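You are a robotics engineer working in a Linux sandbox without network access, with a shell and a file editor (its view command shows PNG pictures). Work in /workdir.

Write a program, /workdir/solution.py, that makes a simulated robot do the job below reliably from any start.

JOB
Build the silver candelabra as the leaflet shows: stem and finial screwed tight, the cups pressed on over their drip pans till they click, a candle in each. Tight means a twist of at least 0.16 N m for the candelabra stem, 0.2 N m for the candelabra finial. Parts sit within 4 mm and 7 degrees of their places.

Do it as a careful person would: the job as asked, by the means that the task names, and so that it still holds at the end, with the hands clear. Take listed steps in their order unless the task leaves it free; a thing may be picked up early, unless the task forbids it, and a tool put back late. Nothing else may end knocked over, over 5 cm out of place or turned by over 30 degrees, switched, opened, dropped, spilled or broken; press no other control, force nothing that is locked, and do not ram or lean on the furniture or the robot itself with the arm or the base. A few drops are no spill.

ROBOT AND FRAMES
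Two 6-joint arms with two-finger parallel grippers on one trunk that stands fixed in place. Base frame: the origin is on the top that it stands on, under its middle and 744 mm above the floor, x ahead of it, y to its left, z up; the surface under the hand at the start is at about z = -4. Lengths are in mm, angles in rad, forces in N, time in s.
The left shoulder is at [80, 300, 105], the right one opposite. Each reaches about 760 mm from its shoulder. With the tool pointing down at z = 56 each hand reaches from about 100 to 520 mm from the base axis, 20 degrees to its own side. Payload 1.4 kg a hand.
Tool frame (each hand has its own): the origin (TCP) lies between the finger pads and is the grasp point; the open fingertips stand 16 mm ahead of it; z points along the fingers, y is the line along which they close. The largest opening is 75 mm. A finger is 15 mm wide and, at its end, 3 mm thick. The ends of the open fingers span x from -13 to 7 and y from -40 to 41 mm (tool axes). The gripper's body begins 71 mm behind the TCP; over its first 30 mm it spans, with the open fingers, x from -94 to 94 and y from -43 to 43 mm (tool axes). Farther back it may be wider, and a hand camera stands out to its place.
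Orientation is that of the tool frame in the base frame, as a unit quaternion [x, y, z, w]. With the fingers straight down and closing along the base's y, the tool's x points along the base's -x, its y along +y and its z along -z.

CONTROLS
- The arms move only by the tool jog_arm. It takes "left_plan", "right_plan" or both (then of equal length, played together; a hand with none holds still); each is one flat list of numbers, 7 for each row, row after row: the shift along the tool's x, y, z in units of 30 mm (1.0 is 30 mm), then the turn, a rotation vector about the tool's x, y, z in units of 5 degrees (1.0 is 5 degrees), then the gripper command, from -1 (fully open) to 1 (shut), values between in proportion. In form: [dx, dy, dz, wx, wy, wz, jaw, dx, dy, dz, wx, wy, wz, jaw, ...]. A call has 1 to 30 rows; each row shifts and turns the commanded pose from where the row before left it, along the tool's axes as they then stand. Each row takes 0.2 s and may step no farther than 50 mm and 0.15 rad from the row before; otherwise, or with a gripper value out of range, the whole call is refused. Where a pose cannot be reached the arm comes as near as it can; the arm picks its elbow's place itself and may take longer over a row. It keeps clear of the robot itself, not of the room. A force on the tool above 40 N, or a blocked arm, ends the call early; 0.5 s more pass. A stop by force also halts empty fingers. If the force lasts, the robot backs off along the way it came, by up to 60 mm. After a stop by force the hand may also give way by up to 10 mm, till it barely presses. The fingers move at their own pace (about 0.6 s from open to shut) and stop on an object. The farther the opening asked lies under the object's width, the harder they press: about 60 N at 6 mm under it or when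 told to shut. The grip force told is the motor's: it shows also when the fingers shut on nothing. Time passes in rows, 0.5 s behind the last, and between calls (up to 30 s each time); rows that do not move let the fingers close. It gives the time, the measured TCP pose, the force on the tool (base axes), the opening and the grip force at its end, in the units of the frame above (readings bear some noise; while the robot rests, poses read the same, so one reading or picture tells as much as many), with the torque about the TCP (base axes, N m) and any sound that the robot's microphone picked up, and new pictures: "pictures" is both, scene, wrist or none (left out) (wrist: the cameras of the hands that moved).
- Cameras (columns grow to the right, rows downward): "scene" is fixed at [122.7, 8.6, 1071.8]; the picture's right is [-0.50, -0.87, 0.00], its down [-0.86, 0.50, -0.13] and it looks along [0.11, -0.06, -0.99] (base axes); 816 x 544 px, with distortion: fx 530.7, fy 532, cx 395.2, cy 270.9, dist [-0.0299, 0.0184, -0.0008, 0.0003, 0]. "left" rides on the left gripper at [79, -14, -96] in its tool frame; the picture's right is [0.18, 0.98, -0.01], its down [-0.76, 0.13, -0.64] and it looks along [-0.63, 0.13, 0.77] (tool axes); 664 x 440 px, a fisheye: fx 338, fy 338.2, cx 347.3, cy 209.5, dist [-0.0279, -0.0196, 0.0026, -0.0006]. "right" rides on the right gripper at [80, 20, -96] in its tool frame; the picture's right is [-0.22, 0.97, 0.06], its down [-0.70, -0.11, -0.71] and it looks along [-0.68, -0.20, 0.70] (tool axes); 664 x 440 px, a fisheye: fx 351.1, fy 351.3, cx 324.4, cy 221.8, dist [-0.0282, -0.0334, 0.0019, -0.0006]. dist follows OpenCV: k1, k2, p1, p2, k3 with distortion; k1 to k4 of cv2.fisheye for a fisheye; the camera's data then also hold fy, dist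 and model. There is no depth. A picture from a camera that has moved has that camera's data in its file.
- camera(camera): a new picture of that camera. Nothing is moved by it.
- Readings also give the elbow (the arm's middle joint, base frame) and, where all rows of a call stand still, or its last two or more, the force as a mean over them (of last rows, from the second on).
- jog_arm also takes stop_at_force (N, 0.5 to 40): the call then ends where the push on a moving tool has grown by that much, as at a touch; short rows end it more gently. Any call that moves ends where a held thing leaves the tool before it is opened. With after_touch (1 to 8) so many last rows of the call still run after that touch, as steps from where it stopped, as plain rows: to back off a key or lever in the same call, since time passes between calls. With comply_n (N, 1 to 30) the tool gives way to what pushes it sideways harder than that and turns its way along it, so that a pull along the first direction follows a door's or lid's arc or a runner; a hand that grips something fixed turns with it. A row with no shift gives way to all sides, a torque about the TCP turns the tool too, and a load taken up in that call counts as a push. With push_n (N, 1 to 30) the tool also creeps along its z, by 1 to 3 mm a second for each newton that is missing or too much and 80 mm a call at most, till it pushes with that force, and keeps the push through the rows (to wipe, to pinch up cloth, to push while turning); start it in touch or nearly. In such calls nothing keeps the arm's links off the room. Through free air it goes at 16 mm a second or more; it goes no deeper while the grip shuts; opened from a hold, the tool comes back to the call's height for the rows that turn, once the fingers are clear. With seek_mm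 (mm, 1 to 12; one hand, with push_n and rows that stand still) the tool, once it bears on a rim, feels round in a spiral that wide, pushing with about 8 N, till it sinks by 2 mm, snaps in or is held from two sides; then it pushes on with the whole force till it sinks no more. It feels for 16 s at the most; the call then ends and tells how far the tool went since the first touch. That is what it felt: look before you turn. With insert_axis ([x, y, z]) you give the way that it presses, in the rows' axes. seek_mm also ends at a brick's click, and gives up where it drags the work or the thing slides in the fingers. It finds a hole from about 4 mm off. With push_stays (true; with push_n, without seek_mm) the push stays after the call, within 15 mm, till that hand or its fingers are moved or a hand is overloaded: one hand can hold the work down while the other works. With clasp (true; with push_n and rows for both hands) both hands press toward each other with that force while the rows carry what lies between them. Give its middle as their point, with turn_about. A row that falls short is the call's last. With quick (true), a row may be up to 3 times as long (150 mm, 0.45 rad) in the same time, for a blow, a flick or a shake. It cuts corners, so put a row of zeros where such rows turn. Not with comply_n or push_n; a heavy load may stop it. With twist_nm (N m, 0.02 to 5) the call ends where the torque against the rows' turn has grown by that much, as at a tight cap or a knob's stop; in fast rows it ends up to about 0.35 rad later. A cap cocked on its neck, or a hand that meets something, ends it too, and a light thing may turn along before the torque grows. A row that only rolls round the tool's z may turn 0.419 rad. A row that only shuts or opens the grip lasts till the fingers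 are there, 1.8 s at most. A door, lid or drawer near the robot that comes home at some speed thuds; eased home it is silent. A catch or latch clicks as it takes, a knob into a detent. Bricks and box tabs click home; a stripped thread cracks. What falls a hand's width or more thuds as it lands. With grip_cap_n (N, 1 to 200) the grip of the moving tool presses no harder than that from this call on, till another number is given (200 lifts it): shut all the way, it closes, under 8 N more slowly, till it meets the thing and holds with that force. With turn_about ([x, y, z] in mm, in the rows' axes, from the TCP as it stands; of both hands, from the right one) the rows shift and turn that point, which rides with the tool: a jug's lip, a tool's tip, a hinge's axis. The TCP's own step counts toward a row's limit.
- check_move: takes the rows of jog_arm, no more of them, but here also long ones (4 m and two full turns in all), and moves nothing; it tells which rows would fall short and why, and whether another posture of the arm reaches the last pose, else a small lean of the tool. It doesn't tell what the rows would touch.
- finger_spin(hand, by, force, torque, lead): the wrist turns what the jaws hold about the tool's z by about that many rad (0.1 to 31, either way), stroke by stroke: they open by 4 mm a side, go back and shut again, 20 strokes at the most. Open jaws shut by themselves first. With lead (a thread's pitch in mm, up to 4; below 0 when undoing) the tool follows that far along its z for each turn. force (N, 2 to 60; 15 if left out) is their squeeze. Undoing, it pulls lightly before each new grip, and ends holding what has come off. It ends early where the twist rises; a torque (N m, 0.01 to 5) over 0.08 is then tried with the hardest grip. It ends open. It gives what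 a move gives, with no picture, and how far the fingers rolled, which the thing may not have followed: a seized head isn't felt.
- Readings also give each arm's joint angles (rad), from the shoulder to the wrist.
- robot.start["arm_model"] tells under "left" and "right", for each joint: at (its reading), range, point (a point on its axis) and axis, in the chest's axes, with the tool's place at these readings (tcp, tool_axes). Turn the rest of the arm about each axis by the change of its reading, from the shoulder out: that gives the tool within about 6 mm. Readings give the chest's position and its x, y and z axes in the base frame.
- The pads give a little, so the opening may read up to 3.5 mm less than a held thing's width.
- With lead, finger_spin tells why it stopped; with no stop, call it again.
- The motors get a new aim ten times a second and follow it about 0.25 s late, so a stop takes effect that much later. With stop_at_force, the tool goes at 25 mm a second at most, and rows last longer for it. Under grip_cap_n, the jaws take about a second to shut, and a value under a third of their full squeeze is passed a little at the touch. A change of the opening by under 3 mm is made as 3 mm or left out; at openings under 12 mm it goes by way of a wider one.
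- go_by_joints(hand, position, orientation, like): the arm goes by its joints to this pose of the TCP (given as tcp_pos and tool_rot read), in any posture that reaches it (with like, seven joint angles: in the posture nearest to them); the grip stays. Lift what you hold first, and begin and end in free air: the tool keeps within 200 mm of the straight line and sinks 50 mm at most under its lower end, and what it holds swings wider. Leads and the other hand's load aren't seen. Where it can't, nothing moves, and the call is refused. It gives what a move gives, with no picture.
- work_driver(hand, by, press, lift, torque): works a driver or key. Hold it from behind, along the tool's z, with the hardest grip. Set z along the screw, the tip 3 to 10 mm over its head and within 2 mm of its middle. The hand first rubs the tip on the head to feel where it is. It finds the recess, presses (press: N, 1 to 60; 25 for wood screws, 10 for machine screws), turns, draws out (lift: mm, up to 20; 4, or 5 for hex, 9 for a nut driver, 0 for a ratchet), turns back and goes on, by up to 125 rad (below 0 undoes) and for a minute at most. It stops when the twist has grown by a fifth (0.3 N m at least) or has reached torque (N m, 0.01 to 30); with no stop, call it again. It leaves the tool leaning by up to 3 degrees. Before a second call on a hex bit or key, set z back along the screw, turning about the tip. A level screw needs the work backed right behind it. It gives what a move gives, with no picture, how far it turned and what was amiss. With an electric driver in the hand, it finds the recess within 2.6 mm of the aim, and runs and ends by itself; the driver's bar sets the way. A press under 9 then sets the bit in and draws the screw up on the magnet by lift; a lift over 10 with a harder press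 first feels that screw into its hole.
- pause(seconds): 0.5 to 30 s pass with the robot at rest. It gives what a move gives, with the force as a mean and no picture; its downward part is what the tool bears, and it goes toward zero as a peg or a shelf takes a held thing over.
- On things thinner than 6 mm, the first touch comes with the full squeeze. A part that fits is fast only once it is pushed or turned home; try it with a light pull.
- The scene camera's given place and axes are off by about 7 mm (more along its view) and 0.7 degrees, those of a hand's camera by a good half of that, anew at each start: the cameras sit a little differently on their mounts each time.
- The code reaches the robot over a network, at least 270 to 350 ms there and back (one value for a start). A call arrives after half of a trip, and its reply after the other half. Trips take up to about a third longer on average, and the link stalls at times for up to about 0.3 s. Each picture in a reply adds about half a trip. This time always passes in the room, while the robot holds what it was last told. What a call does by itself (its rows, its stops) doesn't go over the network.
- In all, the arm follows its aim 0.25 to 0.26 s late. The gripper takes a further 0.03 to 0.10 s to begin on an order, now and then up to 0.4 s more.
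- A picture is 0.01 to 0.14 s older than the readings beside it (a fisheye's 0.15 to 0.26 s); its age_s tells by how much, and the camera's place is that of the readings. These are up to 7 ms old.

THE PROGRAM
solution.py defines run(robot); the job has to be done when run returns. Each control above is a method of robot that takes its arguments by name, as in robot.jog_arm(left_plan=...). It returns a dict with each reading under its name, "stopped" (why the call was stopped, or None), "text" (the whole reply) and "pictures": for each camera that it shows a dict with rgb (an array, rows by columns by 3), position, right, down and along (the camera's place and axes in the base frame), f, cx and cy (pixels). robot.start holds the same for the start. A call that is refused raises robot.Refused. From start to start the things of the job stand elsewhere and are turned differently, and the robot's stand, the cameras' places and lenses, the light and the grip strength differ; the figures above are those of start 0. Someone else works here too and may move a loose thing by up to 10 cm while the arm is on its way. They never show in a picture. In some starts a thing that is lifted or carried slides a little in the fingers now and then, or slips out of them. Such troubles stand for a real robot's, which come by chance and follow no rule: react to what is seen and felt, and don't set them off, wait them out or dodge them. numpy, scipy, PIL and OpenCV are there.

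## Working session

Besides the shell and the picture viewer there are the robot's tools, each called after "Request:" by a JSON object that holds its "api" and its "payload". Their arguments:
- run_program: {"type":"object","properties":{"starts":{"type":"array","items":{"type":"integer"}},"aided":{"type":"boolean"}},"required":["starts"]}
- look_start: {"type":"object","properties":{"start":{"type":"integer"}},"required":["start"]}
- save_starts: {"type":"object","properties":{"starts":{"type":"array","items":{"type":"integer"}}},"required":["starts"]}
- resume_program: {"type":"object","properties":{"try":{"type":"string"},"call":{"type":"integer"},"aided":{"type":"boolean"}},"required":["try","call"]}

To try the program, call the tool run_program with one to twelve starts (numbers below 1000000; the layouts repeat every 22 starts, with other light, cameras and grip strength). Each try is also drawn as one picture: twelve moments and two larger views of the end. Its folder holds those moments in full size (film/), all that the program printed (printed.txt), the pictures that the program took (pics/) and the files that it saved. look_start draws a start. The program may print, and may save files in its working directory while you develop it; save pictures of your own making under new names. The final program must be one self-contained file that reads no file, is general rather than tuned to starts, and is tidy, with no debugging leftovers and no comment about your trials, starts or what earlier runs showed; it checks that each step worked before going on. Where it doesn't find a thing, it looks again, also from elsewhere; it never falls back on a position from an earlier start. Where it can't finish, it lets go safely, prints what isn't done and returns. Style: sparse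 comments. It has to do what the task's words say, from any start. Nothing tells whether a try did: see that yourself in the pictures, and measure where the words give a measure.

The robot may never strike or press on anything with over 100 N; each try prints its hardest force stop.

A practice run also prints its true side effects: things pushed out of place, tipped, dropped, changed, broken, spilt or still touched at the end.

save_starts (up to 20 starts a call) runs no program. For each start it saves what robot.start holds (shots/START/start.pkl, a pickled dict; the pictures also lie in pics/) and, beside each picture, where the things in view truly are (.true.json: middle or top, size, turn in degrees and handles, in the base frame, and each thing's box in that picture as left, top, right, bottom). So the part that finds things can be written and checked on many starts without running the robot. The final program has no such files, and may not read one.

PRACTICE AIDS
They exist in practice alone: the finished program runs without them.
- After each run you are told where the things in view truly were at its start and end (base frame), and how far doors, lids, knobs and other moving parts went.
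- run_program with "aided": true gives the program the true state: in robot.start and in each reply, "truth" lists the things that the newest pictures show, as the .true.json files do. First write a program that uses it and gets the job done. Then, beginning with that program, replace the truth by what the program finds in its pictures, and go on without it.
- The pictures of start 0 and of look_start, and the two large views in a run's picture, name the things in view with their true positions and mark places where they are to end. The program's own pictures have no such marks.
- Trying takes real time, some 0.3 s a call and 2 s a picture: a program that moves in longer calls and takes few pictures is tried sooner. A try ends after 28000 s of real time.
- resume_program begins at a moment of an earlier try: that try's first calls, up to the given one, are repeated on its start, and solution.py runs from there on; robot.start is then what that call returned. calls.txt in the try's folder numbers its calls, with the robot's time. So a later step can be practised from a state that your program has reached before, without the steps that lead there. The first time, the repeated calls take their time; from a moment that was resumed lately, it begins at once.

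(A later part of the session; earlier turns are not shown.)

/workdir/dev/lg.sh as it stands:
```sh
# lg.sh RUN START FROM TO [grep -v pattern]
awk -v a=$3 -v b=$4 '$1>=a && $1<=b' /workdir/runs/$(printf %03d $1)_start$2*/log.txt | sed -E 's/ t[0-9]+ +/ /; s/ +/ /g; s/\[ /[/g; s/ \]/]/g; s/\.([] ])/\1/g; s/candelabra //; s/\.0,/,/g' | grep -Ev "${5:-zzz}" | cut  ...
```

```bash
cd /workdir; cat src/80_joining.py
```

```text
# ---------------------------------------------------------------- putting parts together

# For each kind: where it sits on its host, how deep it goes in, how far above its place
# it comes to rest by itself, the height of its lower end, and whether that end is a peg.
JOINTS = {"stem": ((0, 0, 34), 13.5, 5.5, 0, False),
          "hub": ((0, 0, 85), 18.7, 0, 0, False),
          "finial": ((0, 0, 22), 12.5, 7.5, 0, False),
          "arm": ((SOCKET_RADIUS, 0, 22), 19.8, 0, -19.8, True),
          "pan": ((ARM_SPAN, 0, 23.5), 16.2, 0, 0, False),
          "cup": ((ARM_SPAN, 0, 25.8), 13.9, 2, 0, False),
          "candle": ((0, 0, 20), 18, 0, 0, True)}
HOVER, PITCH, DROOP, HARDEST_PRESS = 22.0, 1.25, 2.2 * DEG, 32
TIGHT = {"stem": 0.16, "finial": 0.2}


class Seat:
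    def __init__(self, kind, host, turn=0.0):
        place, self.depth, self.proud, end, self.peg = JOINTS[kind]
        self.kind, self.host, self.tip = kind, host, end * UP
        self.offset = frame(about(2, turn)) @ frame(p=place)
        self.catch = 9 if kind == "pan" else min(3.5, (self.depth - self.proud) / 2)

    @property
    def pose(self):
        return self.host.pose @ self.offset

    @property
    def mouth(self):
        return apply(self.pose, self.tip + self.depth * UP)

    @property
    def lift(self):
        """Where the part waits before it goes in; the arms keep away from the finial."""
        return self.pose[:3, :3] @ [8 * (self.kind == "arm"), 0, self.depth + HOVER + 12 * (self.kind == "hub")]

    def ghost(self):
        part = Part(self.kind, self.pose)
        part.seat, part.placed = self, True
        return part

    def miss(self, pose):
        """Where the part's lower end is, seen from where it belongs."""
        return apply(inv(self.pose) @ pose, self.tip) - self.tip

    def holds(self, pose):
        miss, askew = self.miss(pose), tilt(inv(self.pose) @ pose)
        return norm(miss[:2]) < 3 and miss[2] < self.proud + 3 and askew < (6 + self.proud) * DEG

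    def take(self, part):
        """Books the part as placed, in the nearest pose that it can have here."""
        own = inv(self.pose) @ part.pose
        if self.kind == "arm":
            own = frame(about(2, heading(apply(own, (ARM_SPAN, 0, 15)))) @ about(1, DROOP))
        else:
            own = frame(about(2, heading(own[:, 0])), np.clip(own[2, 3], 0, self.proud) * UP)
        part.placed, part.seat, part.pose = True, self, self.pose @ own


class Fitter(Hands):
    turned_back = 0.0

    def awkwardness(self, arm, seat, tools):
        """The cost of tool poses whose camera does not see the joint well, or that cannot press a cup home."""
        shape, tools = tools.shape[:-2], tools.reshape(-1, 4, 4)
        eyes, others = apply(tools, arm.mount[:3, 3]) + seat.depth * UP, [p for p in self.built() if p.top > seat.mouth[2] + 8]
        gap = self.room.sight(seat.mouth, eyes, [p for p in others if p is not seat.host and p.seat is not seat])
        cost = np.clip((6 - gap) / 3, 0, 3) + 3 * np.maximum(-unit(eyes - seat.mouth)[:, 2] - 0.1, 0)
        for k, q in enumerate(arm.inverse(tools)) if seat.kind == "cup" else ():
            if play(q) > 0:
                aim = arm.aim_for(q, np.zeros(6), -HARDEST_PRESS * UP)
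                unfit = not np.abs(arm.inverse(arm.forward(aim)) - aim).max() < 1e-3
                cost[k] += min(crowding(elbow_room(arm, aim[None], 27)[0]), 5) + 5 * unfit + 20 * max(-play(aim), 0) + 3 * norm((aim - q)[4:])
        return cost.reshape(shape)

    def anchor(self, views, seat, doubt=1.0, others=()):
        """Corrects where the views' hands are thought to be by where they see the seat. Returns the views that see it."""
        built = self.built()
        near = [p for p in built if p is seat.host or p.shape.distance(apply(inv(p.pose), [seat.mouth]))[0] < 20]
        groups = [[p, *self.resting_on(p)] for p in built if p.kind == "arm"]

        def match(views, group, free, centre, start=np.eye(4)):
            hiding = [*others, *(p.body for p in built if p not in group)]
            return fit(views, [p.body for p in group], start, free, hiding, centre, thin=1 + len(group) // 4)

        def align(view, group, shift, point, yaw=0.0):
            free = np.c_[freedom([shift, shift, shift / 2], 0.3, between(UP, unit(point - view.eye))), freedom(0, [0, 0, yaw])]
            change, score = match([view], group, free, point)
            if score > 0.12:
                view.pose = shifted(view.pose, point - apply(change, point))
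                view.arm.correct(point - apply(change, point))
            return score

        def swivel(group, starts):
            middle, free = group[0].pose[:3, 3], freedom(0.8, [0.4, 0.4, 2.5])
            tries = [match(views, group, free, middle, turned(np.eye(4), about(2, start * DEG), middle)) for start in starts]
            score, turn = max((score / (1 + abs(start) / 60), heading(change[:, 0])) for start, (change, score) in zip(starts, tries))
            return turned(np.eye(4), about(2, turn * (abs(turn) > DEG and score > 0.14)), middle)

        for view in views:
            align(view, built, 3 * doubt, np.r_[built[0].pose[:2, 3], seat.mouth[2]], 2.5 * bool(groups))
        if groups:
            self.shift_all(swivel(built, [0]))
        for group in groups:
            if seat.host in group:
                change = swivel(group, [0, -6, 6])
                for part in group:
                    part.pose = change @ part.pose
        return [view for view in views if align(view, near, 1.5, seat.mouth) > 0.14]

    def shift_all(self, change):
        self.turned_back += heading(change[:, 0])
        for part in self.built():
            part.pose = change @ part.pose

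    def refit(self, views, free):
        """Finds the whole candelabra again after it may have shifted."""
        built = self.built()
        change, score = fit(views, [p.body for p in built], np.eye(4), free, centre=built[0].pose[:3, 3])
        self.shift_all(change)
        return score

    def watch(self, arm, seat):
        """Brings the other hand's camera to where it sees the joint from the side."""
        helper, focus = arm.other, seat.mouth
        tool = seat.pose @ frame(p=seat.depth * UP) @ inv(arm.hold)
        own = unit(apply(tool, arm.mount[:3, 3]) - focus)
        seated = seat.pose @ inv(arm.hold)
        arm.next_postures = [q for q in arm.inverse(np.array([seated, seated @ BACK])) if play(q) > -0.5]

        def rate(eyes):
            way = unit(eyes - focus)
            return norm(eyes - focus) / 150 + 4 * (way @ own) ** 4 + 4 * (way[:, 2] - 0.5) ** 2

        Q, eyes, cost = (a[:60] for a in self.room.viewpoints(helper, focus, rate))
        if not len(Q):
            return None
        points = np.vstack([apply(tool @ arm.hold, arm.part.shape.sparse), apply(seat.host.pose, seat.host.shape.sparse)])
        weights = np.exp(-norm(points - focus) / 20)
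        bodies = [*hand_bodies(tool, arm.opening), (Balls(*arm_balls(arm, arm.joints())), np.eye(4)),
                  *(p.body for p in self.built() if p is not seat.host)]
        hidden = [np.average(concealed(points, eye, bodies + hand_bodies(helper.forward(q), helper.opening), 3),
                             weights=weights) for q, eye in zip(Q, eyes)]
        for k in np.argsort(cost + 8 * np.array(hidden))[:3]:
            with contextlib.suppress(Failed):
                self.move(helper, Q[k])
                return helper

    def gauge(self, arm, helper, seat, doubt=1.0):
        """Measures the held part against its seat."""
        views = [self.look(a) for a in (arm, helper) if a]
        seeing = self.anchor(views, seat, doubt, [(arm.part.shape, arm.pose() @ arm.hold)])
        if not seeing:
            raise Lost(seat.host, seat.host.centre)
        self.find_hold(arm, views if views[-1] in seeing else views[:1], doubt)

    def engage(self, arm, helper, seat, tried):
        """Lands the part tilted a little short of the mouth and slides it till its edge catches."""
        def tool(aside, height, leaning):
            where = seat.tip + aside + (seat.depth + height) * UP
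            lean = rotation(np.cross(UP, way) * (7 if seat.peg else -7) * DEG * leaning)
            return seat.pose @ frame(lean, where) @ frame(p=-seat.tip) @ inv(arm.hold)

        def tip():
            return apply(arm.hold, seat.tip)

        def here():
            return seat.miss(arm.pose() @ arm.hold) - seat.depth * UP

        def go(path, push):
            arm.follow(arm.towards(path, tip()), push, tip(), rest=1)

        ways = []
        for turn in (-45, 45, 0, -90, 90) if seat.kind == "arm" else range(0, 360, 45):
            way = about(2, turn * DEG)[:, 0]
            Q = arm.inverse(np.array([tool(-3 * way, 4, 1), tool(4 * way, -5, 1)]))
            cost = strain(Q).max()
            if cost < 99:
                cost += crowding(self.room.clearance(arm, Q, arm.opening, self.built()).min() - 0.5)
            ways.append((cost + sum((way @ old + 0.2) ** 2 for old in tried) + len(ways) / 100, way))
        way = min(ways, key=first)[1]
        tried.append(way)

        short, push = -(2.2 + 0.3 * len(tried)), 1.3 + 0.5 * len(tried)
        for height in (24, 3.5) if seat.kind == "hub" and len(tried) == 1 else (3.5,):
            start = tool(short * way * (seat.kind != "hub"), height, 1)
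            path = arm.line(start, 5, point=tip())
            arm.follow(path)
            arm.learn(path[-1])
            arm.trim(start, tip(), (2, 2, 2, 3, 3, 3), 2)
        self.gauge(arm, helper, seat, 0.6)
        arm.trim(tool(short * way, 3, 1), tip())
        self.report(arm, seat, "start")
        for depth in (2, 4, 6):
            go([tool(short * way, h, 1) for h in np.linspace(here()[2], -depth, 5)[1:]], [0, 0, 0.5, 1.2])
            if here()[2] < 0.7:
                break
        self.report(arm, seat, "landed")
        level = min(1 - depth, here()[2])
        for steps in (np.linspace(short, 1.5, 5), (2.5, 3.5), (4.5, 5.5), (6.5, 7.5)):
            if here()[2] < -max(seat.catch, 3.5) or here() @ way > 1 + len(tried) / 2:
                break
            go([tool(s * way, level, 1) for s in steps], push)
            self.report(arm, seat, "slid")
        aside, height = here() * [1, 1, 0], here()[2]
        aside *= min(1, 3 / norm(aside))
        go([tool(aside + 2 * (1 - t) * way, height - 1 - 3 * t, 1 - t) for t in np.linspace(0, 1, 7)[1:]], push + 0.2)
        self.report(arm, seat, "upright")
        return here()[2] < -min(2.8, seat.catch) and norm(here()[:2]) < 9

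    def sink(self, arm, seat, push):
        """Pushes the engaged part down, rocking it where it sticks. Returns how high it stays."""
        rocking, miss = 0, seat.miss(arm.pose() @ arm.hold)
        for _ in range(12):
            before = miss[2]
            step = np.clip(before - seat.proud + 1, 1, 3 if rocking else 7)
            self.rock(arm, seat.pose @ frame(p=miss), seat.tip, step, 2 * rocking, push + rocking)
            self.report(arm, seat, f"sink {rocking}")
            miss = seat.miss(arm.pose() @ arm.hold)
            rocking = 0 if miss[2] < before - 1.2 else rocking + 1
            if miss[2] < -4 or norm(miss[:2]) > 7 or rocking > 2 * (miss[2] > seat.proud + 1.5 and seat.kind != "pan"):
                break
        return miss[2]

    def clicked(self):
        """Tells if there has been a click since the last asking."""
        sounds = "".join(arm.sounds for arm in self.arms)
        for arm in self.arms:
            arm.sounds = ""
        return "snap" in sounds or "click" in sounds

    def send_home(self, arm, helper, seat):
        """Pushes the engaged part down and tells if it is in."""
        for push in (3, 5):
            felt = self.sink(arm, seat, push)
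            self.gauge(arm, helper, seat)
            self.report(arm, seat, "seen")
            miss, askew = seat.miss(arm.part.pose), tilt(inv(seat.pose) @ arm.part.pose)
            leeway, height = 5.5 if seat.peg else 11, (felt + 2 * miss[2]) / 3
            if askew > 15 * DEG or norm(miss[:2]) > leeway or miss[2] < -leeway or height > seat.depth - seat.catch:
                return False
            if height < seat.proud + 2.5:
                break
        return height < (seat.depth + seat.proud) / 2

    def insert(self, arm, seat, expected):
        """Brings the held part to its seat, puts it in and lets go."""
        part, tried = arm.part, []

        def check_hold(cost):
            if cost > min(expected + 4 + 3 * part.moves, 25):
                raise Failed(f"the {part.kind} sits badly in the fingers")

        arm.correct(-arm.correction)
        check_hold(self.turn_for(arm, seat.pose, seat.lift, functools.partial(self.awkwardness, arm, seat)))
        self.reach(arm, shifted(seat.pose, seat.lift) @ inv(arm.hold))
        helper = self.watch(arm, seat)
        self.clicked()
        self.gauge(arm, helper, seat)
        for _ in range(6):
            check_hold(hold_costs(self.room, arm, part, seat.pose, seat.lift, holds=inv(arm.hold)[None, None]).min() - 2)
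            if self.engage(arm, helper, seat, tried) and self.send_home(arm, helper, seat):
                break
            arm.follow(arm.line(shifted(arm.pose(), (seat.depth + 6 - seat.miss(arm.pose() @ arm.hold)[2]) * UP), 4), rest=0)
        else:
            raise Failed(f"the {part.kind} does not go in")
        if part.kind == "cup":
            part.fast, helper = self.clicked() or self.press(arm, seat), None
        self.let_go(arm)
        self.check_seat(part, seat, [self.look(a) for a in (arm, helper) if a])

    def check_seat(self, part, seat, views):
        """Sees how the part has come to sit."""
        part.placed, part.pose = False, seat.pose @ frame(p=(not part.fast) * seat.proud * UP)
        views = self.anchor(views, seat, 1, [part.body]) or views
        part.pose, score = fit(views, *part.body, freedom([0.7, 0.7, 3], [2.5, 2.5, 3]), self.neighbours(part), seat.tip)
        if score < 0.7 * PLAIN[part.kind]:
            raise Lost(part, part.centre)
        if not (part.fast or seat.holds(part.pose)):
            raise Failed(f"the {part.kind} does not sit right")
        seat.take(part)

    def grip_for_turning(self, part):
        """The arm, the grasp and the widest range of headings through which it can turn the part."""
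        grasps, options = GRASPS[part.kind], []
        for arm, k in itertools.product(self.arms, range(grasps.proper.sum())):
            turns = heading(part.centre - arm.base) - np.arange(-180, 180, 5) * DEG
            tools = frame(about(2, turns), part.seat.pose[:3, 3] + 3 * UP) @ grasps.poses[k, 0]
            Q = arm.inverse(tools)
            good = strain(Q) < 0.6
            if good.any():
                good[good] = self.room.clearance(arm, Q[good], grasps.width[k] + 14) > 1
            for run, in ndimage.find_objects(ndimage.label(good)[0]):
                span = np.arange(run.start, run.stop)[max(0, (run.stop - run.start - 36) // 2):][:36]
                if len(span) > 5 and strain(arm.inverse(tools[span[len(span) // 2]] @ BACK)) < 3:
                    options.append((len(span) - 4 * grasps.cost[k], arm, k, turns[span[:-1]]))
        if not options:
            raise Stuck(f"no hand can turn the {part.kind}")
        return max(options, key=first)[1:]

    def approach(self, arm, tool, seat):
        """Brings the empty hand to a pose near the seat, and finds the seat from there."""
        self.park(arm.other)
        self.reach(arm, tool)
        if not self.anchor([self.look(arm)], seat):
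            raise Lost(seat.host, seat.host.centre)

    def screw(self, part):
        """Turns the part stroke by stroke till it is snug, then slowly till the twist is enough."""
        arm, k, turns = self.grip_for_turning(part)
        grasps, seat, half = GRASPS[part.kind], part.seat, len(turns) // 2
        height, now, snug, twists = np.clip(seat.miss(part.pose)[2], 0, 8), turns[half], False, []

        def tool(turn):
            return frame(about(2, turn), seat.pose[:3, 3] + height * UP) @ grasps.poses[k, 0]

        def swing(start, end, push=0.0, rest=0, **options):
            arm.follow(arm.rows_through(arm.inverse(tool(np.linspace(start, end, 14)))), push, rest=rest, **options)

        arm.jaw = grasps.width[k] + 14
        self.approach(arm, tool(now) @ BACK, seat)
        arm.follow(arm.line(tool(now), 10), rest=0)
        for _ in range(int(10 * 2 * np.pi / np.ptp(turns)) + 5):
            stroke = turns[max(0, half - 4):half + 5] if snug else turns
            swing(now, stroke[0])
            arm.settle()
            arm.grip(0, 200)
            if abs(arm.opening - grasps.width[k]) > 4:
                self.let_go(arm, grasps.width[k] + 20)
                raise Lost(part, part.centre)
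            if snug:
                felt = [0]
                for start, end in zip(stroke, stroke[1:]):
                    if np.mean(felt[-2:]) < 0.42:
                        swing(start, end, rest=1)
                        felt.append(arm.torque[2])
                twists.append(np.max(np.add(felt[1:], felt[:-1])) / 2)
                snug = twists[-1] > 0.15
                self.report(arm, seat, f"felt {felt}")
            else:
                try:
                    swing(turns[0], turns[-1], 1.5, twist_nm=min(0.22 + 0.04 * len(twists), 0.34))
                    snug = arm.torque[2] > 0.25
                except Failed:
                    snug = "torque" in (arm.reply["stopped"] or "")
            now = turns[np.argmin(norm(arm.inverse(tool(turns)) - arm.joints()))]
            self.report(arm, seat, f"stroke {(stroke[0] - now) / DEG:.0f}")
            height = max(0, height - (stroke[0] - now) / (2 * np.pi) * PITCH) * (not snug)
            arm.grip(grasps.width[k] + 14)
            if not arm.aim_known:
                arm.settle()
            part.fast = bool(twists) and twists[-1] > max(TIGHT[part.kind] + 0.06, 0.44 - 0.06 * len(twists))
            if part.fast:
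                break
        swing(now, turns[half])
        arm.follow(arm.line(tool(turns[half]) @ BACK, 10))
        part.pose, view = seat.pose, self.look(arm)
        self.refit([view], freedom([3, 3, 0], [0, 0, 10 * (part.kind == "finial")]))
        self.check_seat(part, seat, [view])
        part.fast &= seat.miss(part.pose)[2] < 2
        if not part.fast:
            raise Failed(f"the {part.kind} is not tight")
        part.pose, self.turned_back = seat.pose, 0.0

    def drag(self, site):
        """Slides the foot over the table by its stem, pushing just as hard as it takes."""
        (foot, stem), options = self.built(), []
        shift = (site - foot.centre) * [1, 1, 0]
        for arm in self.arms:
            cost = sum(hold_costs(self.room, arm, stem, shifted(stem.pose, t * shift), 50 * unit(shift), GRASPS["stem"].proper)
                       for t in (0, 0.5, 1))
            options.append((cost.min(), arm, np.unravel_index(cost.argmin(), cost.shape)))
        cost, arm, grasp = min(options, key=first)
        if cost == np.inf:
            raise Failed("no hand can shift the foot")
        self.take_hold(arm, stem, grasp)
        start, way, push, gone, stem.fast = arm.pose(), unit(shift), 3.0, 0.0, False
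        with contextlib.suppress(Failed):
            for _ in range(30):
                if gone < norm(shift) - 6:
                    ahead = min(gone + 16, norm(shift))
                    arm.follow(arm.line(shifted(start, ahead * way), 5), push, way=way)
                    gone = (arm.pose() - start)[:3, 3] @ way
                    push = np.clip(push + (ahead - gone) / 10, 0, 20)
                    self.report(arm, None, f"drag {gone} {push}")
        self.shift_all(frame(p=difference(start, arm.pose())[:3] * [1, 1, 0]))
        self.let_go(arm, arm.width + 30)

    def press(self, arm, seat):
        """Pushes the held cup down ever harder. Tells if it clicked."""
        self.park(arm.other)
        pose, force, done = seat.pose @ frame(p=seat.miss(arm.pose() @ arm.hold)), 4, False
        arm.part.presses += 1
        try:
            while not done and force < HARDEST_PRESS and arm.opening > arm.width - 3:
                self.rock(arm, pose @ frame(p=(0.08 * force, 0, -0.17 * force)), seat.tip, 1, 2 * (force > 10), (force, force + 4))
                force, done = force + 4, self.clicked()
                self.report(arm, seat, f"press {force}")
            self.rock(arm, pose, seat.tip, 0, 0, (force, force / 2))
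            self.rock(arm, pose, seat.tip, 0, 0, (force / 2, 1))
        except Lost:
            raise
        except Failed:
            arm.settle()
        return done or self.clicked()

    def press_again(self, cup):
        grasps, seat, options = GRASPS["cup"], cup.seat, []
        for arm in self.arms:
            cost = hold_costs(self.room, arm, cup, cup.pose, 0 * UP, grasps.proper)
            cost += self.awkwardness(arm, seat, cup.pose @ grasps.poses[grasps.proper]) + cup.presses * self.room.rng.random(cost.shape)
            options.append((cost.min(), arm, np.unravel_index(cost.argmin(), cost.shape)))
        cost, arm, grasp = min(options, key=first)
        if cost == np.inf:
            raise Stuck("no hand can press the cup")
        self.take_hold(arm, cup, grasp)
        cup.fast = self.press(arm, seat)
        self.let_go(arm)
        self.check_seat(cup, seat, [self.look(arm)])
```

```bash
cd /workdir; cat src/25_parts.py; cat dev/xs.py; cat dev/build.sh; cat dev/xr.py; cat dev/xt.py; grep -n "mast" src/*.py | cut -c1-200
```

```text
def hub_outline():
    quarter = np.vstack([[[28, -7.4], [28, 7.4]], arc(14.2, 31.4, 58.6, 4)])
    turns = [about(2, k * np.pi / 2)[:2, :2].T for k in range(4)]
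    holes = [square(3.9, SOCKET_RADIUS)[::-1] @ t for t in turns]
    return [np.vstack([quarter @ t for t in turns]), arc(7, 345, 0, 24), *holes]


def pegs(xs, y, top):
    return [lathe([(0, 8), (3.5, 8), (3.5, top), (0, top)], x, y, 4) for x in xs]


SOCKET_RADIUS, ARM_SPAN = 20.5, 75.0
SHAPES = {
    "foot": Shape(lathe([(0, 0), (69.5, 0), (69, 6.9), (64, 10), (57.5, 15.1), (34.5, 20.2), (21, 29), (17, 34),
                         (3.5, 34), (3.5, 46.5), (2.5, 47.5), (0, 47.5)], step=2)),
    "stem": Shape(lathe([(3.8, 12), (3.8, 0), (16, 0), (16, 14), (10.3, 22), (14.2, 34), (14.2, 56), (9, 70.8),
                         (12.4, 79), (12.4, 85), (6.6, 85), (6.6, 103.7), (3.5, 103.7), (3.5, 117.5), (2.5, 118.5),
                         (0, 118.5)])),
    "hub": Shape(prism(hub_outline(), 0, 22)),
    "finial": Shape(lathe([(3.8, 12), (3.8, 0), (11.1, 0), (11.1, 13.7), (7.3, 20), (13.2, 33), (13.2, 45.7),
                           (4.2, 56.2), (5.3, 62.4), (0, 68.5)])),
    "arm": Shape(prism([square(3.5)], -19.8, 1), prism([square(5.7)], 0, 6.1),
                 tube([(0, 4), (3, 16.6), (11, 22.8), (22, 20.8), (30.6, 9.2), (42.2, -5), (55.8, -9.1),
                       (68.4, -4.1), (ARM_SPAN, 5.6), (ARM_SPAN, 15)], 3.6),
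                 lathe([(0, 12.7), (3.6, 12.7), (10.9, 20.4), (10.9, 23.5), (3.6, 23.5), (3.6, 38.7), (3, 39.7),
                        (0, 39.7)], ARM_SPAN)),
    "pan": Shape(lathe([(4.2, 2.3), (4.2, 0), (10, 0), (26, 5.3), (26, 11.4), (24.7, 11.4), (24.7, 5.7), (10, 2.3),
                        (4.2, 2.3), (4.2, 2.2)])),
    "cup": Shape(lathe([(0, 0), (9.4, 0), (9.3, 3.6), (8.1, 6.6), (8.4, 11), (13.5, 17.2), (13.5, 35.1), (14.1, 38),
                        (11.4, 38), (10.5, 36), (10.5, 20), (0, 20)])),
    "candle": Shape(lathe([(0, 0), (10, 0), (10, 82), (2.5, 94), (0.8, 94), (0.8, 102), (0, 102)])),
    "pan tray": Shape(slab(324, -114, 114, 0, 8), slab(274, -93, -59, 8, 26), *pegs((-120, -40, 40, 120), 0, 16)),
    "arm tray": Shape(slab(324, -114, 114, 0, 8), slab(260, 30, 39, 8, 18), slab(260, 79, 99, 8, 28),
                      *pegs((-112, 112), -70, 16)),
    "plate": Shape(slab(84, -114, 114, 0, 22)),
    "mast": Shape(lathe([(0, 0), (57, 0), (57, 20), (30, 40), (30, 500), (0, 500)], step=8)),
}
def run(robot):
    B=Builder(robot);R=B.room;R.set_map(-50.0,R.heights*0);rng=np.random.default_rng(5)
    for a in B.arms: a.follow(a.rows_through(np.array([a.joints(),PARKED])));a.settle()
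    out=[]
    for a,oq,N in ((B.arms[0],PARKED,250),(B.arms[1],PARKED,150),(B.arms[0],[0.8,0.3,1.6,0.3,1.3,1.0],200),(B.arms[0],[0.8,0.0,2.0,-0.4,1.9,-1.2],200)):
      o=a.other;o.follow(o.rows_through(np.array([o.joints(),oq])));o.settle()
      for n in range(N):
        while True:
            Q=rng.uniform([0,-0.3,0.4,-1.5,0.6,-2],[1.7,1.7,2.6,1.5,2.55,2],(200,6));T=a.forward(Q)
            ok=(T[:,2,3]>0)&(T[:,2,3]<400)&(T[:,2,2]<0.2)&(T[:,0,3]>110)&(np.abs(a.inverse(T)-Q).max(1)<1e-3)
            Q=Q[ok];b,r=arm_balls(a,Q);d=(norm(b[:,14:,None]-arm_balls(o,o.aim)[0])-r[14:,None]-r).min((1,2));Q=Q[(d>-10)&(d<55)]
            if len(Q): q=Q[0];break
        via=q+[-0.35,-0.1,0,0,0,0]
        P=np.vstack([np.linspace(a.aim,via,9),via+(q-via)*np.linspace(0,1,23)[1:,None]**0.6])
        T=a.forward(P);st=inv(T[:-1])@T[1:]
        rows=columns(st[:,:3,3]/30,rotvec(st[:,:3,:3])/(5*DEG),[-1.0]).round(9)
        try: r=robot.check_move(**{a.name+'_plan':rows.ravel().tolist()})
        except robot.Refused as e: continue
        out.append((a.name,P,r['text'],o.reading))
    pickle.dump(out,open('self.pkl','wb'))
cd /workdir; cat src/*.py dev/hook.py $(for f in $@; do echo dev/$f.py; done) > solution.py; python3 -c "import runpy;runpy.run_path('solution.py')"
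STOP=lambda k,B:Spy.fails>=7 or Spy.now>4500
# hard picks only
STOP=lambda k,B:Spy.fails>=5 or Spy.now>1000
def mr(s,kind):
    o=[(s.pick_costs(p).min(),p) for p in s.room.parts if not p.placed and not p.moves and (min(norm(p.centre-a.base) for a in s.arms)>490 or min(norm(p.centre-a.base) for a in s.arms)<180 or p.kind=='arm' and tilt(p.pose)<.3)]
    o=[(c,p) for c,p in o if c>3.5 or p.kind=='arm' and (tilt(p.pose)<.3 or p.centre[1]<-600)]
    note('   hard',*['%s%s%.0f'%(p.kind,p.centre.round(),c) for c,p in o])
    if not o: raise SystemExit
    c,p=min(o,key=first);picks=s.pick_costs(p)
    if not p.examined: s.examine(p)
    elif picks.min()<4 or not s.unblock(p,picks.min()): s.set_aside(p,picks)
    return True
Builder.make_room=mr;Builder.weigh_site=lambda s:None
_rep=Fitter.report
def rep(s,arm,seat,t):
    _rep(s,arm,seat,t)
    if 'pull' in t: state(arm.other);s.look(arm);say('arm',arm.part.centre)
Fitter.report=rep
src/25_parts.py:38:    "mast": Shape(lathe([(0, 0), (57, 0), (57, 20), (30, 40), (30, 500), (0, 500)], step=8)),
src/50_room.py:69:        self.arms, self.parts, self.fixtures, self.rng = arms, [], [Part("mast", np.eye(4))], np.random.default_rng(1)
src/56_ground.py:121:        self.fixtures.append(Part("mast", frame(p=table * UP)))
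```

```bash
cd /workdir; ls runs/036_start108 | head -20; ls runs/036_start108/film | head -20; sh dev/lg.sh 36 108 0 400 | grep -n -i "body\|refus\|stopped" | cut -c1-260 | head -12
```

```text
a32916359.npz
a445dc6b5.npz
a60db2e0f.npz
a77884395.npz
aa19c1c54.npz
ae1e802cb.npz
ae9217e02.npz
ae9d80275.npz
ae9efa74d.npz
calls.txt
film
film.png
log.txt
pics
printed.txt
s0204.pkl
s0222.pkl
s0262.pkl
s0304.pkl
s0346.pkl
00_0s.png
01_29s.png
02_66s.png
03_94s.png
04_130s.png
05_169s.png
06_221s.png
07_314s.png
08_394s.png
09_489s.png
10_636s.png
11_757s.png
12:140 !! {'left hand out of reach, approached as far as the arm can': "row 7 (row 7: the arm would meet the robot's body; short by 2
13:142 !! {'left hand out of reach, approached as far as the arm can': "row 1 (row 1: the arm would meet the robot's body; short by 3
14:144 !! {'left hand out of reach, approached as far as the arm can': "row 1 (row 1: the arm would meet the robot's body; short by 2
17:146 !! {'left hand out of reach, approached as far as the arm can': "row 1 (row 1: the arm would meet the robot's body; short by 2
18:148 !! {'left hand out of reach, approached as far as the arm can': "row 1 (row 1: the arm would meet the robot's body; short by 2
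19:150 !! {'left hand out of reach, approached as far as the arm can': "row 1 (row 1: the arm would meet the robot's body; short by 3
20:152 !! {'left hand out of reach, approached as far as the arm can': "row 1 (row 1: the arm would meet the robot's body; short by 2
21:154 !! {'left hand out of reach, approached as far as the arm can': "row 1 (row 1: the arm would meet the robot's body; short by 2
22:156 !! {'left hand out of reach, approached as far as the arm can': "row 1 (row 1: the arm would meet the robot's body; short by 3
25:158 !! {'left hand out of reach, approached as far as the arm can': "row 1 (row 1: the arm would meet the robot's body; short by 2
26:160 !! {'left hand out of reach, approached as far as the arm can': "row 1 (row 1: the arm would meet the robot's body; short by 2
27:162 !! {'left hand out of reach, approached as far as the arm can': "row 1 (row 1: the arm would meet the robot's body; short by 2
```

```bash
cd /workdir; cat dev/hook.py | cut -c1-220; cat dev/lg.sh
```

```text
import pickle,time,os,sys,traceback,zlib,resource
np.set_printoptions(precision=1,suppress=True,linewidth=200)
def overlay(v,bodies,n=330,others=()):
    P,T,w=visible_edges(v,bodies,[*others,*v.clutter]);A=np.vstack([apply(p,s.sparse) for s,p in bodies]);P0=(A.min(0)+A.max(0))/2
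    z=unit(P0-v.eye);x=unit(np.cross(v.pose[:3,1],z));y=np.cross(z,x);Dd=norm(P0-v.eye)
    pr=lambda Q:np.c_[Q@x,Q@y]*(Dd/(Q@z))[:,None]
    half=np.abs(pr(A-v.eye)).max()*1.15
    g=np.linspace(-half,half,n);uv=v.project(P0+g[None,:,None]*x+g[:,None,None]*y).astype(np.float32)
    im=cv2.remap(np.ascontiguousarray(v.rgb[...,::-1]),uv[...,0],uv[...,1],cv2.INTER_CUBIC)
    for a,b in zip((pr(P-v.eye)/half+1)/2*(n-1),w): cv2.circle(im,tuple(np.round(a*8).astype(int).tolist()),5,(0,0,255) if b==1 else (0,200,0),-1,cv2.LINE_AA,3)
    return im
class Spy:
    n=0;t0=time.time();truth=[];now=0;busy=0;fails=0
    def __init__(s,robot): s.r=robot;s.start=dict(robot.start);s.Refused=robot.Refused
    def __getattr__(s,name):
        def f(**k):
            t=time.time()
            try: r=getattr(s.r,name)(**k)
            except s.Refused as e: note('!! refused',name,str(e)[:140]);raise
            Spy.n+=1;Spy.busy+=time.time()-t;Spy.now=r.get('time',Spy.now)
            if r.get('pictures'): Spy.truth=r.get('truth') or []
            ex={a:b for a,b in r.items() if not a.startswith(('left_','right_','chest')) and a not in('text','time','pictures','truth','taken','arm_model') and 'joints allow' not in a and b}
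            if ex: note('!!',str(ex)[:160])
            return r
        return f
def note(*a):
    with open('log.txt','a') as f: __import__('builtins').print('%d t%.0f'%(Spy.n,Spy.now),*a,file=f)
def print(*a): Spy.fails+=1;__import__('builtins').print(*a) if not isinstance(a[0],Exception) else 0;note('## PRINT',*a,*([f.name for f in traceback.extract_tb(a[0].__traceback__) if len(f.name)>1] if isinstance(a[0],Ex
NAME={'foot':'foot','stem':'a stem','hub':'hub','finial':'finial','arm':'a arm','pan':'drip pan','cup':' cup','candle':'red candle'}
def say(kind,near):
    T=[t for t in Spy.truth if NAME[kind] in t['name']]
    if T: t=min(T,key=lambda t:norm(t['centre']-near));note('   T',t['name'],t['centre'],'yaw',t['yaw'],'tilt',t['tilt'],'d',t['centre']-near)
def state(a,tag=''): note(a.name[0],tag,a.pose()[:3,3],'lag',(a.aim-a.reading)/DEG,'F',a.force,(a.torque*100).round().astype(int),'o',a.opening)
_fit=fit
def fit(views,group,pose,free,others=(),*a,**k):
    T,s=_fit(views,group,pose,free,others,*a,**k);by=sys._getframe(1).f_code.co_name
    if by not in('merit','fit_trays','evidence','attempt'):
        g=[(group,np.eye(4))] if isinstance(group,Shape) else group;nm=[n for n in SHAPES if SHAPES[n] is g[-1][0]][0] if isinstance(group,Shape) else 'host%d'%len(g)
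        c=a[0] if a else apply(g[-1][1],g[-1][0].centre);note('  ',by,''.join(v.arm.name[0] for v in views),nm,'%.2f'%s,apply(T,c)-apply(pose,c),rotvec(T[:3,:3]@pose[:3,:3].T)/DEG)
        for v in views: cv2.imwrite('f%04d_%s_%s.jpg'%(v.n,by,nm),overlay(v,[(sh,T@o) for sh,o in g],others=others))
    return T,s
def wrapm(cls,name,before=None,after=None):
    f=getattr(cls,name)
    def g(*a,**k):
        if before: before(*a,**k)
        r=f(*a,**k)
        if after: after(r,*a,**k)
        return r
    setattr(cls,name,g)
def _looked(v,self,arm):
    v.n=Spy.n
    pickle.dump(dict(pic=dict(arm.reply['pictures'][arm.name],rgb=cv2.imencode('.png',v.rgb[...,::-1])[1]),tool=arm.pose(),mount=arm.mount,opening=arm.opening,hold=arm.hold,held=arm.part and arm.part.kind,arm=arm.name,q=
wrapm(Eyes,'look',after=_looked)
_fh=Hands.find_hold
def find_hold(s,arm,views,*a):
    h=arm.hold;_fh(s,arm,views,*a);p=arm.part;o=[b.body for b in s.built()];d=difference(h,arm.hold,apply(inv(h),8*UP))
    note('   hold',''.join(v.arm.name[0] for v in views),p.kind,'%.2f'%evidence(views,*p.body,o),d[:3],d[3:]/DEG)
    for v in views: cv2.imwrite('f%04d_hold_%s.jpg'%(v.n,p.kind),overlay(v,[p.body],others=o))
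Hands.find_hold=find_hold
def save(B,pending=None):
    class P(pickle.Pickler):
        def persistent_id(s,o):
            if isinstance(o,Spy): return 'robot',
            if isinstance(o,type) and globals().get(o.__name__) is o: return 'class',o.__name__
            if isinstance(o,Shape): return next((('shape',n) for n in SHAPES if SHAPES[n] is o),('mat',(o.box[1]-2).tolist()))
            if isinstance(o,dict) and 'pictures' in o: return 'reply',{k:v for k,v in o.items() if k!='pictures'}
            if isinstance(o,np.ndarray) and o.nbytes>2e5:
                n='a%08x.npz'%zlib.crc32(o.tobytes())
                if not os.path.exists(n): np.savez_compressed(n,o)
                return 'array',n
    P(open('s%04d.pkl'%Spy.n,'wb')).dump((B,pending))
def restore(robot,path):
    class U(pickle.Unpickler):
        def persistent_load(s,p):
            k=p[0]
            return robot if k=='robot' else globals()[p[1]] if k=='class' else SHAPES[p[1]] if k=='shape' else p[1] if k=='reply' else np.load(os.path.dirname(path)+'/'+p[1])['arr_0'] if k=='array' else Shape(slab(2*p[1]
    B,pending=U(open(path,'rb')).load();B.grudges={k:np.zeros((2,len(g.cost))) for k,g in GRASPS.items()}
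    return B,pending
_send=Arm.send
def send(self,aims,rest=2,**o):
    try: _send(self,aims,rest,**o)
    finally:
        with open('sends.pkl','ab') as f: pickle.dump(dict(n=Spy.n,t=Spy.now,h=self.name,aim=self.aim,read=self.reading,q=self.joints(),F=self.force,M=self.torque,o=self.opening,jaw=self.jaw,g=self.reply[self.name+'_gras
Arm.send=send
_settle=Arm.settle
def settle(self):
    a=self.reading;_settle(self);d=(self.reading-a)/DEG
    if np.abs(d).max()>2.5: note('settle moved',d,'lag',(self.aim-self.reading)/DEG)
Arm.settle=settle
def report(self,arm,seat,t):
    if arm.part is None or seat is None: state(arm,t)
    else: p=arm.pose()@arm.hold;note('  ',t,seat.miss(p),'tilt',rotvec(seat.pose[:3,:3].T@p[:3,:3])/DEG,'F',arm.force,*(['o',arm.opening] if 'press' in t else []))
    if 'press' in t and SEE:
        v=self.look(arm);cv2.imwrite('f%04d_press.jpg'%v.n,overlay(v,[(SHAPES['cup'],seat.pose),(SHAPES['pan'],seat.pose)]))
        note('   S',*['%s%s %d'%(x['name'][-4:],np.array(x['centre']),x['tilt']) for x in Spy.truth if 'hub' in x['name'] or norm(x['centre']-seat.mouth)<60])
Fitter.report=report
def _carry(s,part,picks,place,costs):
    t=picks+2*np.maximum(picks-4,0)+np.minimum(costs,25)[...,None];a,k,j=np.unravel_index(t.argmin(),t.shape);G=GRASPS[part.kind];seat=isinstance(place,Seat)
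    note('# carry',part.kind,part.centre.round(),'lr'[a],k,'%.1f %.1f'%(picks[a,k,j],costs[a,k]),'seat' if seat else 'table',(place.pose if seat else place)[:3,3].round(),'lean %.0f'%(180-tilt(G.poses[k,0])/DEG))
wrapm(Builder,'carry',_carry)
wrapm(Builder,'next_kind',save)
wrapm(Hands,'pick',after=lambda r,s,arm,part,g:(note('   picked',arm.width),say(part.kind,part.centre)))
wrapm(Fitter,'insert',lambda s,*a:(save(s,('insert',*a)),note('   insert')))
wrapm(Fitter,'gauge',after=lambda r,s,arm,*a:say(arm.part.kind,arm.part.centre))
wrapm(Fitter,'check_seat',lambda s,part,seat,v:say(part.kind,apply(seat.pose,part.shape.centre)),lambda r,s,part,seat,v:note('# seated',part.kind,seat.miss(part.pose),'%.1f'%(tilt(inv(seat.pose)@part.pose)/DEG),part.fast
wrapm(Fitter,'drag',lambda s,p:note('# drag',p))
wrapm(Hands,'work_loose',lambda s,a:note('# work loose'))
wrapm(Builder,'look_into',after=lambda r,s,seat,v:note('   look_into',seat.kind,seat.mouth,s.room.parts[-1].kind,s.room.parts[-1].centre,s.room.parts[-1].merit))
wrapm(Builder,'recover',lambda s,t:note('# recover'))
wrapm(Eyes,'examine',lambda s,p:note('# examine',p.kind,p.centre,'%.2f'%p.merit))
wrapm(Eyes,'peek',after=lambda r,s,p,*a:note('   peek',p,[v.n for v in r]))
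wrapm(Chart,'search',after=lambda r,s,*a:note('   search',*['%s%s%.1f'%(p.kind[:3],p.centre[:2].round().astype(int),p.merit) for p in r[0] if len(r[0])<6],'|',*['%s%s%.1f'%(p.kind[:3],p.centre[:2].round().astype(int),p.m
wrapm(Eyes,'explore',after=lambda r,s:note('# explored',{k:v for k,v in s.missing().items() if v},'table %.1f'%s.room.table))
RESUME=STOP=SEE=None
_run=run
def run(robot):
    robot=Spy(robot)
    if STOP: wrapm(Builder,'next_kind',after=lambda r,s:STOP(r,s) and (_ for _ in ()).throw(SystemExit))
    if RESUME:
        B,pending=restore(robot,'/workdir/runs/'+RESUME);Spy.n=int(RESUME[-8:-4]);Builder.explore=lambda s:None;Builder.__init__=lambda s,r:s.__dict__.update(B.__dict__);_nk=Builder.next_kind
        def nk(s): Builder.next_kind=_nk;getattr(s,pending[0])(*pending[1:]);return s.next_kind()
        if pending: Builder.next_kind=nk
    try: _run(robot)
    except SystemExit: pass
    except Exception: note('## CRASH',traceback.format_exc()[-900:])
    note('# end real %.0f busy %.0f cpu %.0f mem %d'%(time.time()-Spy.t0,Spy.busy,time.process_time(),resource.getrusage(0).ru_maxrss/1000))
# lg.sh RUN START FROM TO [grep -v pattern]
awk -v a=$3 -v b=$4 '$1>=a && $1<=b' /workdir/runs/$(printf %03d $1)_start$2*/log.txt | sed -E 's/ t[0-9]+ +/ /; s/ +/ /g; s/\[ /[/g; s/ \]/]/g; s/\.([] ])/\1/g; s/candelabra //; s/\.0,/,/g' | grep -Ev "${5:-zzz}" | cut -c1-130
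```

View /workdir/runs/036_start108/film/11_757s.png

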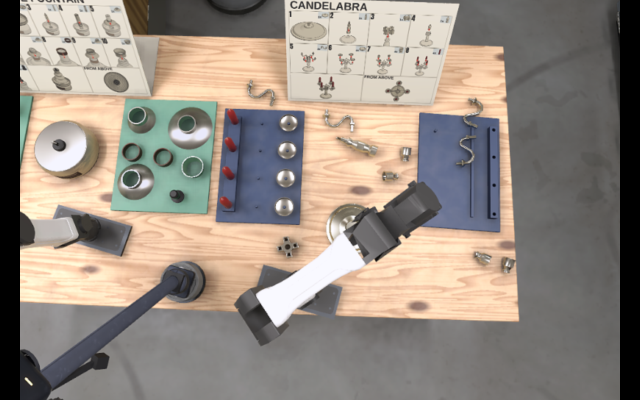

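```bash
cd /workdir; export OMP_NUM_THREADS=1; cat src/20_shapes.py | sed -n 1,60p | cut -c1-170; sed -n 100,135p src/56_ground.py | cut -c1-190; cat dev/mock.py | cut -c1-200 | head -70
```

```text
# ---------------------------------------------------------------- shapes

class Field:
    """Signed distance to a plane figure, or distance to an open line."""
    STEP = 0.25

    def __init__(self, loops, closed=True):
        points = np.concatenate(loops)
        self.low = points.min(0) - 8
        self.size = ((points.max(0) + 8 - self.low) / self.STEP).astype(int)
        mask = np.zeros(self.size, np.uint8)
        drawn = [np.round((a - self.low)[:, ::-1] / self.STEP).astype(np.int32) for a in loops]
        if closed:
            cv2.fillPoly(mask, drawn, 1)
        else:
            cv2.polylines(mask, drawn, False, 1)
        inside = np.maximum(cv2.distanceTransform(mask, cv2.DIST_L2, 0) - 1, 0)
        self.grid = (cv2.distanceTransform(1 - mask, cv2.DIST_L2, 0) - inside) * self.STEP

    def __call__(self, a, b):
        a, b = (a - self.low[0]) / self.STEP + 0.5, (b - self.low[1]) / self.STEP + 0.5
        i, j = np.clip(a, 0, self.size[0] - 1), np.clip(b, 0, self.size[1] - 1)
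        return self.grid[i.astype(int), j.astype(int)] + np.hypot(a - i, b - j) * self.STEP


def along(a, b, step):
    n = max(1, int(round(norm(b - a) / step)))
    return a + (b - a) * ((np.arange(n) + 0.5) / n)[:, None]


def columns(*parts):
    rows = max(len(a) for a in parts if np.ndim(a) == 2)
    return np.hstack([np.broadcast_to(a, (rows, np.shape(a)[-1])) for a in parts])


# A solid is (distance function, rings, creases). A ring is centre, axis, radius and
# slope of a round surface; a crease is point, tangent and the two faces' normals.

def lathe(profile, x=0.0, y=0.0, step=1.5):
    """A turned solid from its (radius, height) outline, bottom first."""
    P = np.array(profile, float)
    field = Field([np.vstack([P, P[::-1] * [-1, 1]])])
    normals = unit(np.diff(P, axis=0))[:, ::-1] * [1, -1]
    rings, creases = [], []
    for a, b, n in zip(P, P[1:], normals):
        if n[0] > 0.15:
            r, z = along(a, b, step).T
            rings.append(columns([x, y], z[:, None], UP, r[:, None], [n[1] / n[0]]))
    for (r, z), m, n in zip(P[1:], normals, normals[1:]):
        if m @ n < np.cos(24 * DEG) and r > 1:
            t = np.linspace(0, 2 * np.pi, int(2 * np.pi * r / step) + 4, endpoint=False)
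            e = np.c_[np.cos(t), np.sin(t), 0 * t]
            creases.append(columns(e * r + [x, y, z], np.cross(UP, e), e * m[0] + UP * m[1], e * n[0] + UP * n[1]))
    return lambda X: field(np.hypot(X[..., 0] - x, X[..., 1] - y), X[..., 2]), rings, creases


def prism(loops, low, high, step=1.5):
    """An upright prism; outlines run anticlockwise, holes clockwise."""
            balance(arm, [v for v in views if v.arm is arm], table)
        sums = 0
        for view in views:
            _, red, blue = np.moveaxis(tones(view), -1, 0)
            layers = np.dstack([grain(view, 1.2, False)[..., 0], (blue - red > 0.2) & (blue > 0.08),
                                (red < -0.14) & (blue < 0.03)])
            flat, w = flatten(view, layers, table)
            sums += np.dstack([flat, w * flat[..., 0] ** 2, w, np.ones_like(w)]) * w[..., None]
        t, blue, green, tt, ww, w = np.moveaxis(sums, -1, 0)
        # Only the grain of the table itself agrees between the views.
        agreement = blur(t * t - tt, 3) / (blur(w * w - ww, 3) + 0.02)
        labels = ndimage.label(grown(grown(grown(agreement > 0.3, 20), -24), 4))[0]
        large = (np.bincount(labels.ravel())[labels] * STEP ** 2 > 6000) & (labels > 0)
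        corners = cv2.boxPoints(cv2.minAreaRect(cv2.findNonZero(np.uint8(large)))).astype(np.int32)
        self.table, self.top = table, grown(cv2.fillConvexPoly(np.zeros(w.shape, np.uint8), corners, 1), -14)
        blue, green = (a / (w + 0.05) * grown(self.top, 40) for a in (blue, green))
        self.trays = fit_trays(views, [pose for pose, size in rectangles(blue > 0.6, table) if size[0] > 250][:2])
        self.mats = [Part("mat", pose, Shape(slab(size[0] - 4, 2 - size[1] / 2, size[1] / 2 - 2, 0, 6)))
                     for pose, size in rectangles(grown(grown(green > 0.6, 10), -10), table)]
        self.wood = self.top & (agreement > 0.3) & ~footprint(self.trays + self.mats, 8)
        self.fixtures = self.trays + self.mats + [Part("plate", frame(p=[60, y, table])) for y in (-300, 300)]
        self.fixtures.append(Part("mast", frame(p=table * UP)))
        self.on_mats = footprint(self.mats, -4) & (green < 0.4)
        self.pattern = np.float32(t / (w + 0.05) * self.wood)
        self.surprise = {arm: self.learn([v for v in views if v.arm is arm], (self.wood, blue > 0.7, green > 0.8))
                         for arm in arms}

    def learn(self, views, masks):
        """A table of how unlike the ground each colour is."""
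        counts = np.zeros((len(masks), np.prod(TONE_BINS)), np.float32)
        for view in views:
            flat, w = flatten(view, tones(view), self.table)
            for count, mask in zip(counts, masks):
                count += np.bincount(tone_bins(flat[grown(mask, -2) & (w > 0.08)]), minlength=len(count))
        surprise = np.ones(counts.shape[1], np.float32)
        for count in counts[counts.sum(1) > 500]:
# kinematic mock: python3 dev/mock.py [-v] S...
exec(open('/workdir/dev/lib.py').read());exec(open('/workdir/dev/wl.py').read())
VERB='-v' in sys.argv
class M:
    class Refused(Exception): pass
    def __init__(s):
        s.start=pickle.load(open('/workdir/shots/0/start.pkl','rb'));s.r=dict(s.start,stopped=None);s.c={h:Chain(h) for h in SIDE};s.w=0;s.strokes=0
        for h in SIDE: s.start[h+'_joint angles']=s.r[h+'_joint angles']=np.insert(PARKED,2,0)
    def jog_arm(s,**k):
        for h,c in s.c.items():
            T=c.forward(np.delete(s.r[h+'_joint angles'],2))
            for r in np.reshape(k.get(h+'_plan',[]),(-1,7)):
                assert norm(r[:3])<=5/3 and norm(r[3:6])<=1.718,r
                T=T@frame(rotation(r[3:6]*5*DEG),r[:3]*30);s.r[h+'_opening']=37.5*(1-r[6]) or s.w;s.r['time']+=.2
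            s.r[h+'_joint angles']=np.insert(c.inverse(T),2,0)
        s.r['time']+=.85;s.r['left_ft_torque']=s.r['right_ft_torque']=[0,0,.5]
        return dict(s.r,heard='')
    def go_by_joints(s,**k): s.r['time']+=1;return dict(s.r)
FRICTION*=0;SLACK*=0;FLEX*=0;STIFFNESS*=1e6
def fit(v,g,p,*a,**k): return p,.5
Eyes.look=lambda s,a:type('V',(),dict(arm=a,pose=a.pose()@a.mount,eye=(a.pose()@a.mount)[:3,3]))()
Ground.register=lambda s,v:v;Chart.merit=lambda *a:2;Eyes.explore=lambda s:None;Fitter.report=lambda *a:None
O=[]
def wrapm(cls,name,before):
    f=getattr(cls,name)
    def g(*a,**k): before(*a,**k);return f(*a,**k)
    setattr(cls,name,g)
def carry(s,part,picks,place,costs):
    if sum(o[:2]==part.kind[:2] for o in O)>11: raise Stuck('loop')
    t=picks+2*np.maximum(picks-4,0)+np.minimum(costs,25)[...,None];a,k,j=np.unravel_index(t.argmin(),t.shape);G=GRASPS[part.kind];rb.w=G.width[k];seat=isinstance(place,Seat)
    if VERB: print(part.kind,part.centre,'lr'[a],k,'pick %.1f place %.1f'%(picks[a,k,j],costs[a,k]),'seat' if seat else 'table',(place.pose if seat else place)[:3,3],'lean %.0f'%(180-tilt(G.poses[k,0]
    if VERB and picks[a,k,j]>3.5: why1(s.room,s.arms[a],part,part.pose,lift_for(part)*UP,k,j)
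    if VERB and costs[a,k]>3.5 and part.kind=='arm': why1(s.room,s.arms[a],part,*((place.pose,place.lift) if seat else (place,30*UP)),k,0)
    O.append(part.kind[:2]+'lr'[a].upper()+'^'*part.placed+('' if seat else '_')+('[%.0f,%.0f]'%(picks[a,k,j],costs[a,k]) if max(picks[a,k,j],costs[a,k])>3.5 else ''))
wrapm(Builder,'carry',carry);wrapm(Builder,'drag',lambda s,p:(O.append('drag%s'%p.round()),setattr(rb,'w',28.4)));Eyes.find_again=lambda *a:0;wrapm(Builder,'screw',lambda s,p:setattr(rb,'w',GRASPS[p.k
_pd=Hands.put_down
def pd(s,a,pose):
    p=a.part;_pd(s,a,pose);low=min(apply(p.pose,p.shape.sparse),key=lambda x:x[2])
    if p not in s.room.parts: s.room.parts.append(p)
    if p.kind in('arm','pan'):
        n=np.array([0,np.sign(pose[2,1]),0]) if p.kind=='arm' else UP*np.sign(pose[2,2])
        if pose[2,:3]@n<.9:
            O.append('T%.0f'%(np.arccos(pose[2,:3]@n)/DEG));n=unit(n+.17*UP);p.pose=turned(p.pose,between(pose[:3,:3]@n,UP),low);p.pose=shifted(lying(p.shape,p.pose[:3,:3]),[*p.centre[:2],s.room.table
Hands.put_down=pd
def rec(s,t):
    O.append('!(%s)'%t)
    if VERB: import traceback;print(*[f.name for f in traceback.extract_tb(t.__traceback__)])
    if sum(o[0]=='!' for o in O)>3: raise Stuck('mock')
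wrapm(Builder,'recover',rec)
_e=Fitter.engage
def engage(s,a,h,seat,t): _e(s,a,h,seat,t);a.follow(a.line(seat.pose@inv(a.hold)));return True
Fitter.engage=engage;Fitter.sink=lambda *a:0
_w=Fitter.watch
def watch(*a):
    h=_w(*a)
    if not h: O.append('nohelper')
    return h
Fitter.watch=watch
_g=Fitter.grip_for_turning
def gft(*a): r=_g(*a);O.append('%s%.0f'%(r[0].name[0],np.ptp(r[2])/DEG));return r
Fitter.grip_for_turning=gft
_p=Fitter.press
def pf(s,a,seat): _p(s,a,seat);O.append('p%.0f'%(180-tilt(a.pose())/DEG));return True
Fitter.press=pf
if __name__=='__main__':
  for s in [int(a) for a in sys.argv[1:] if a!='-v']:
    rb=M();B=world(Builder(rb),s);O.clear();t0=time.time()
    for p in B.room.parts:
        p.merit=2
        if p.kind=='cup' and tilt(p.pose)>1.85: p.pose=shifted(resting('cup')[0][3],[130,-60,B.room.table])
```

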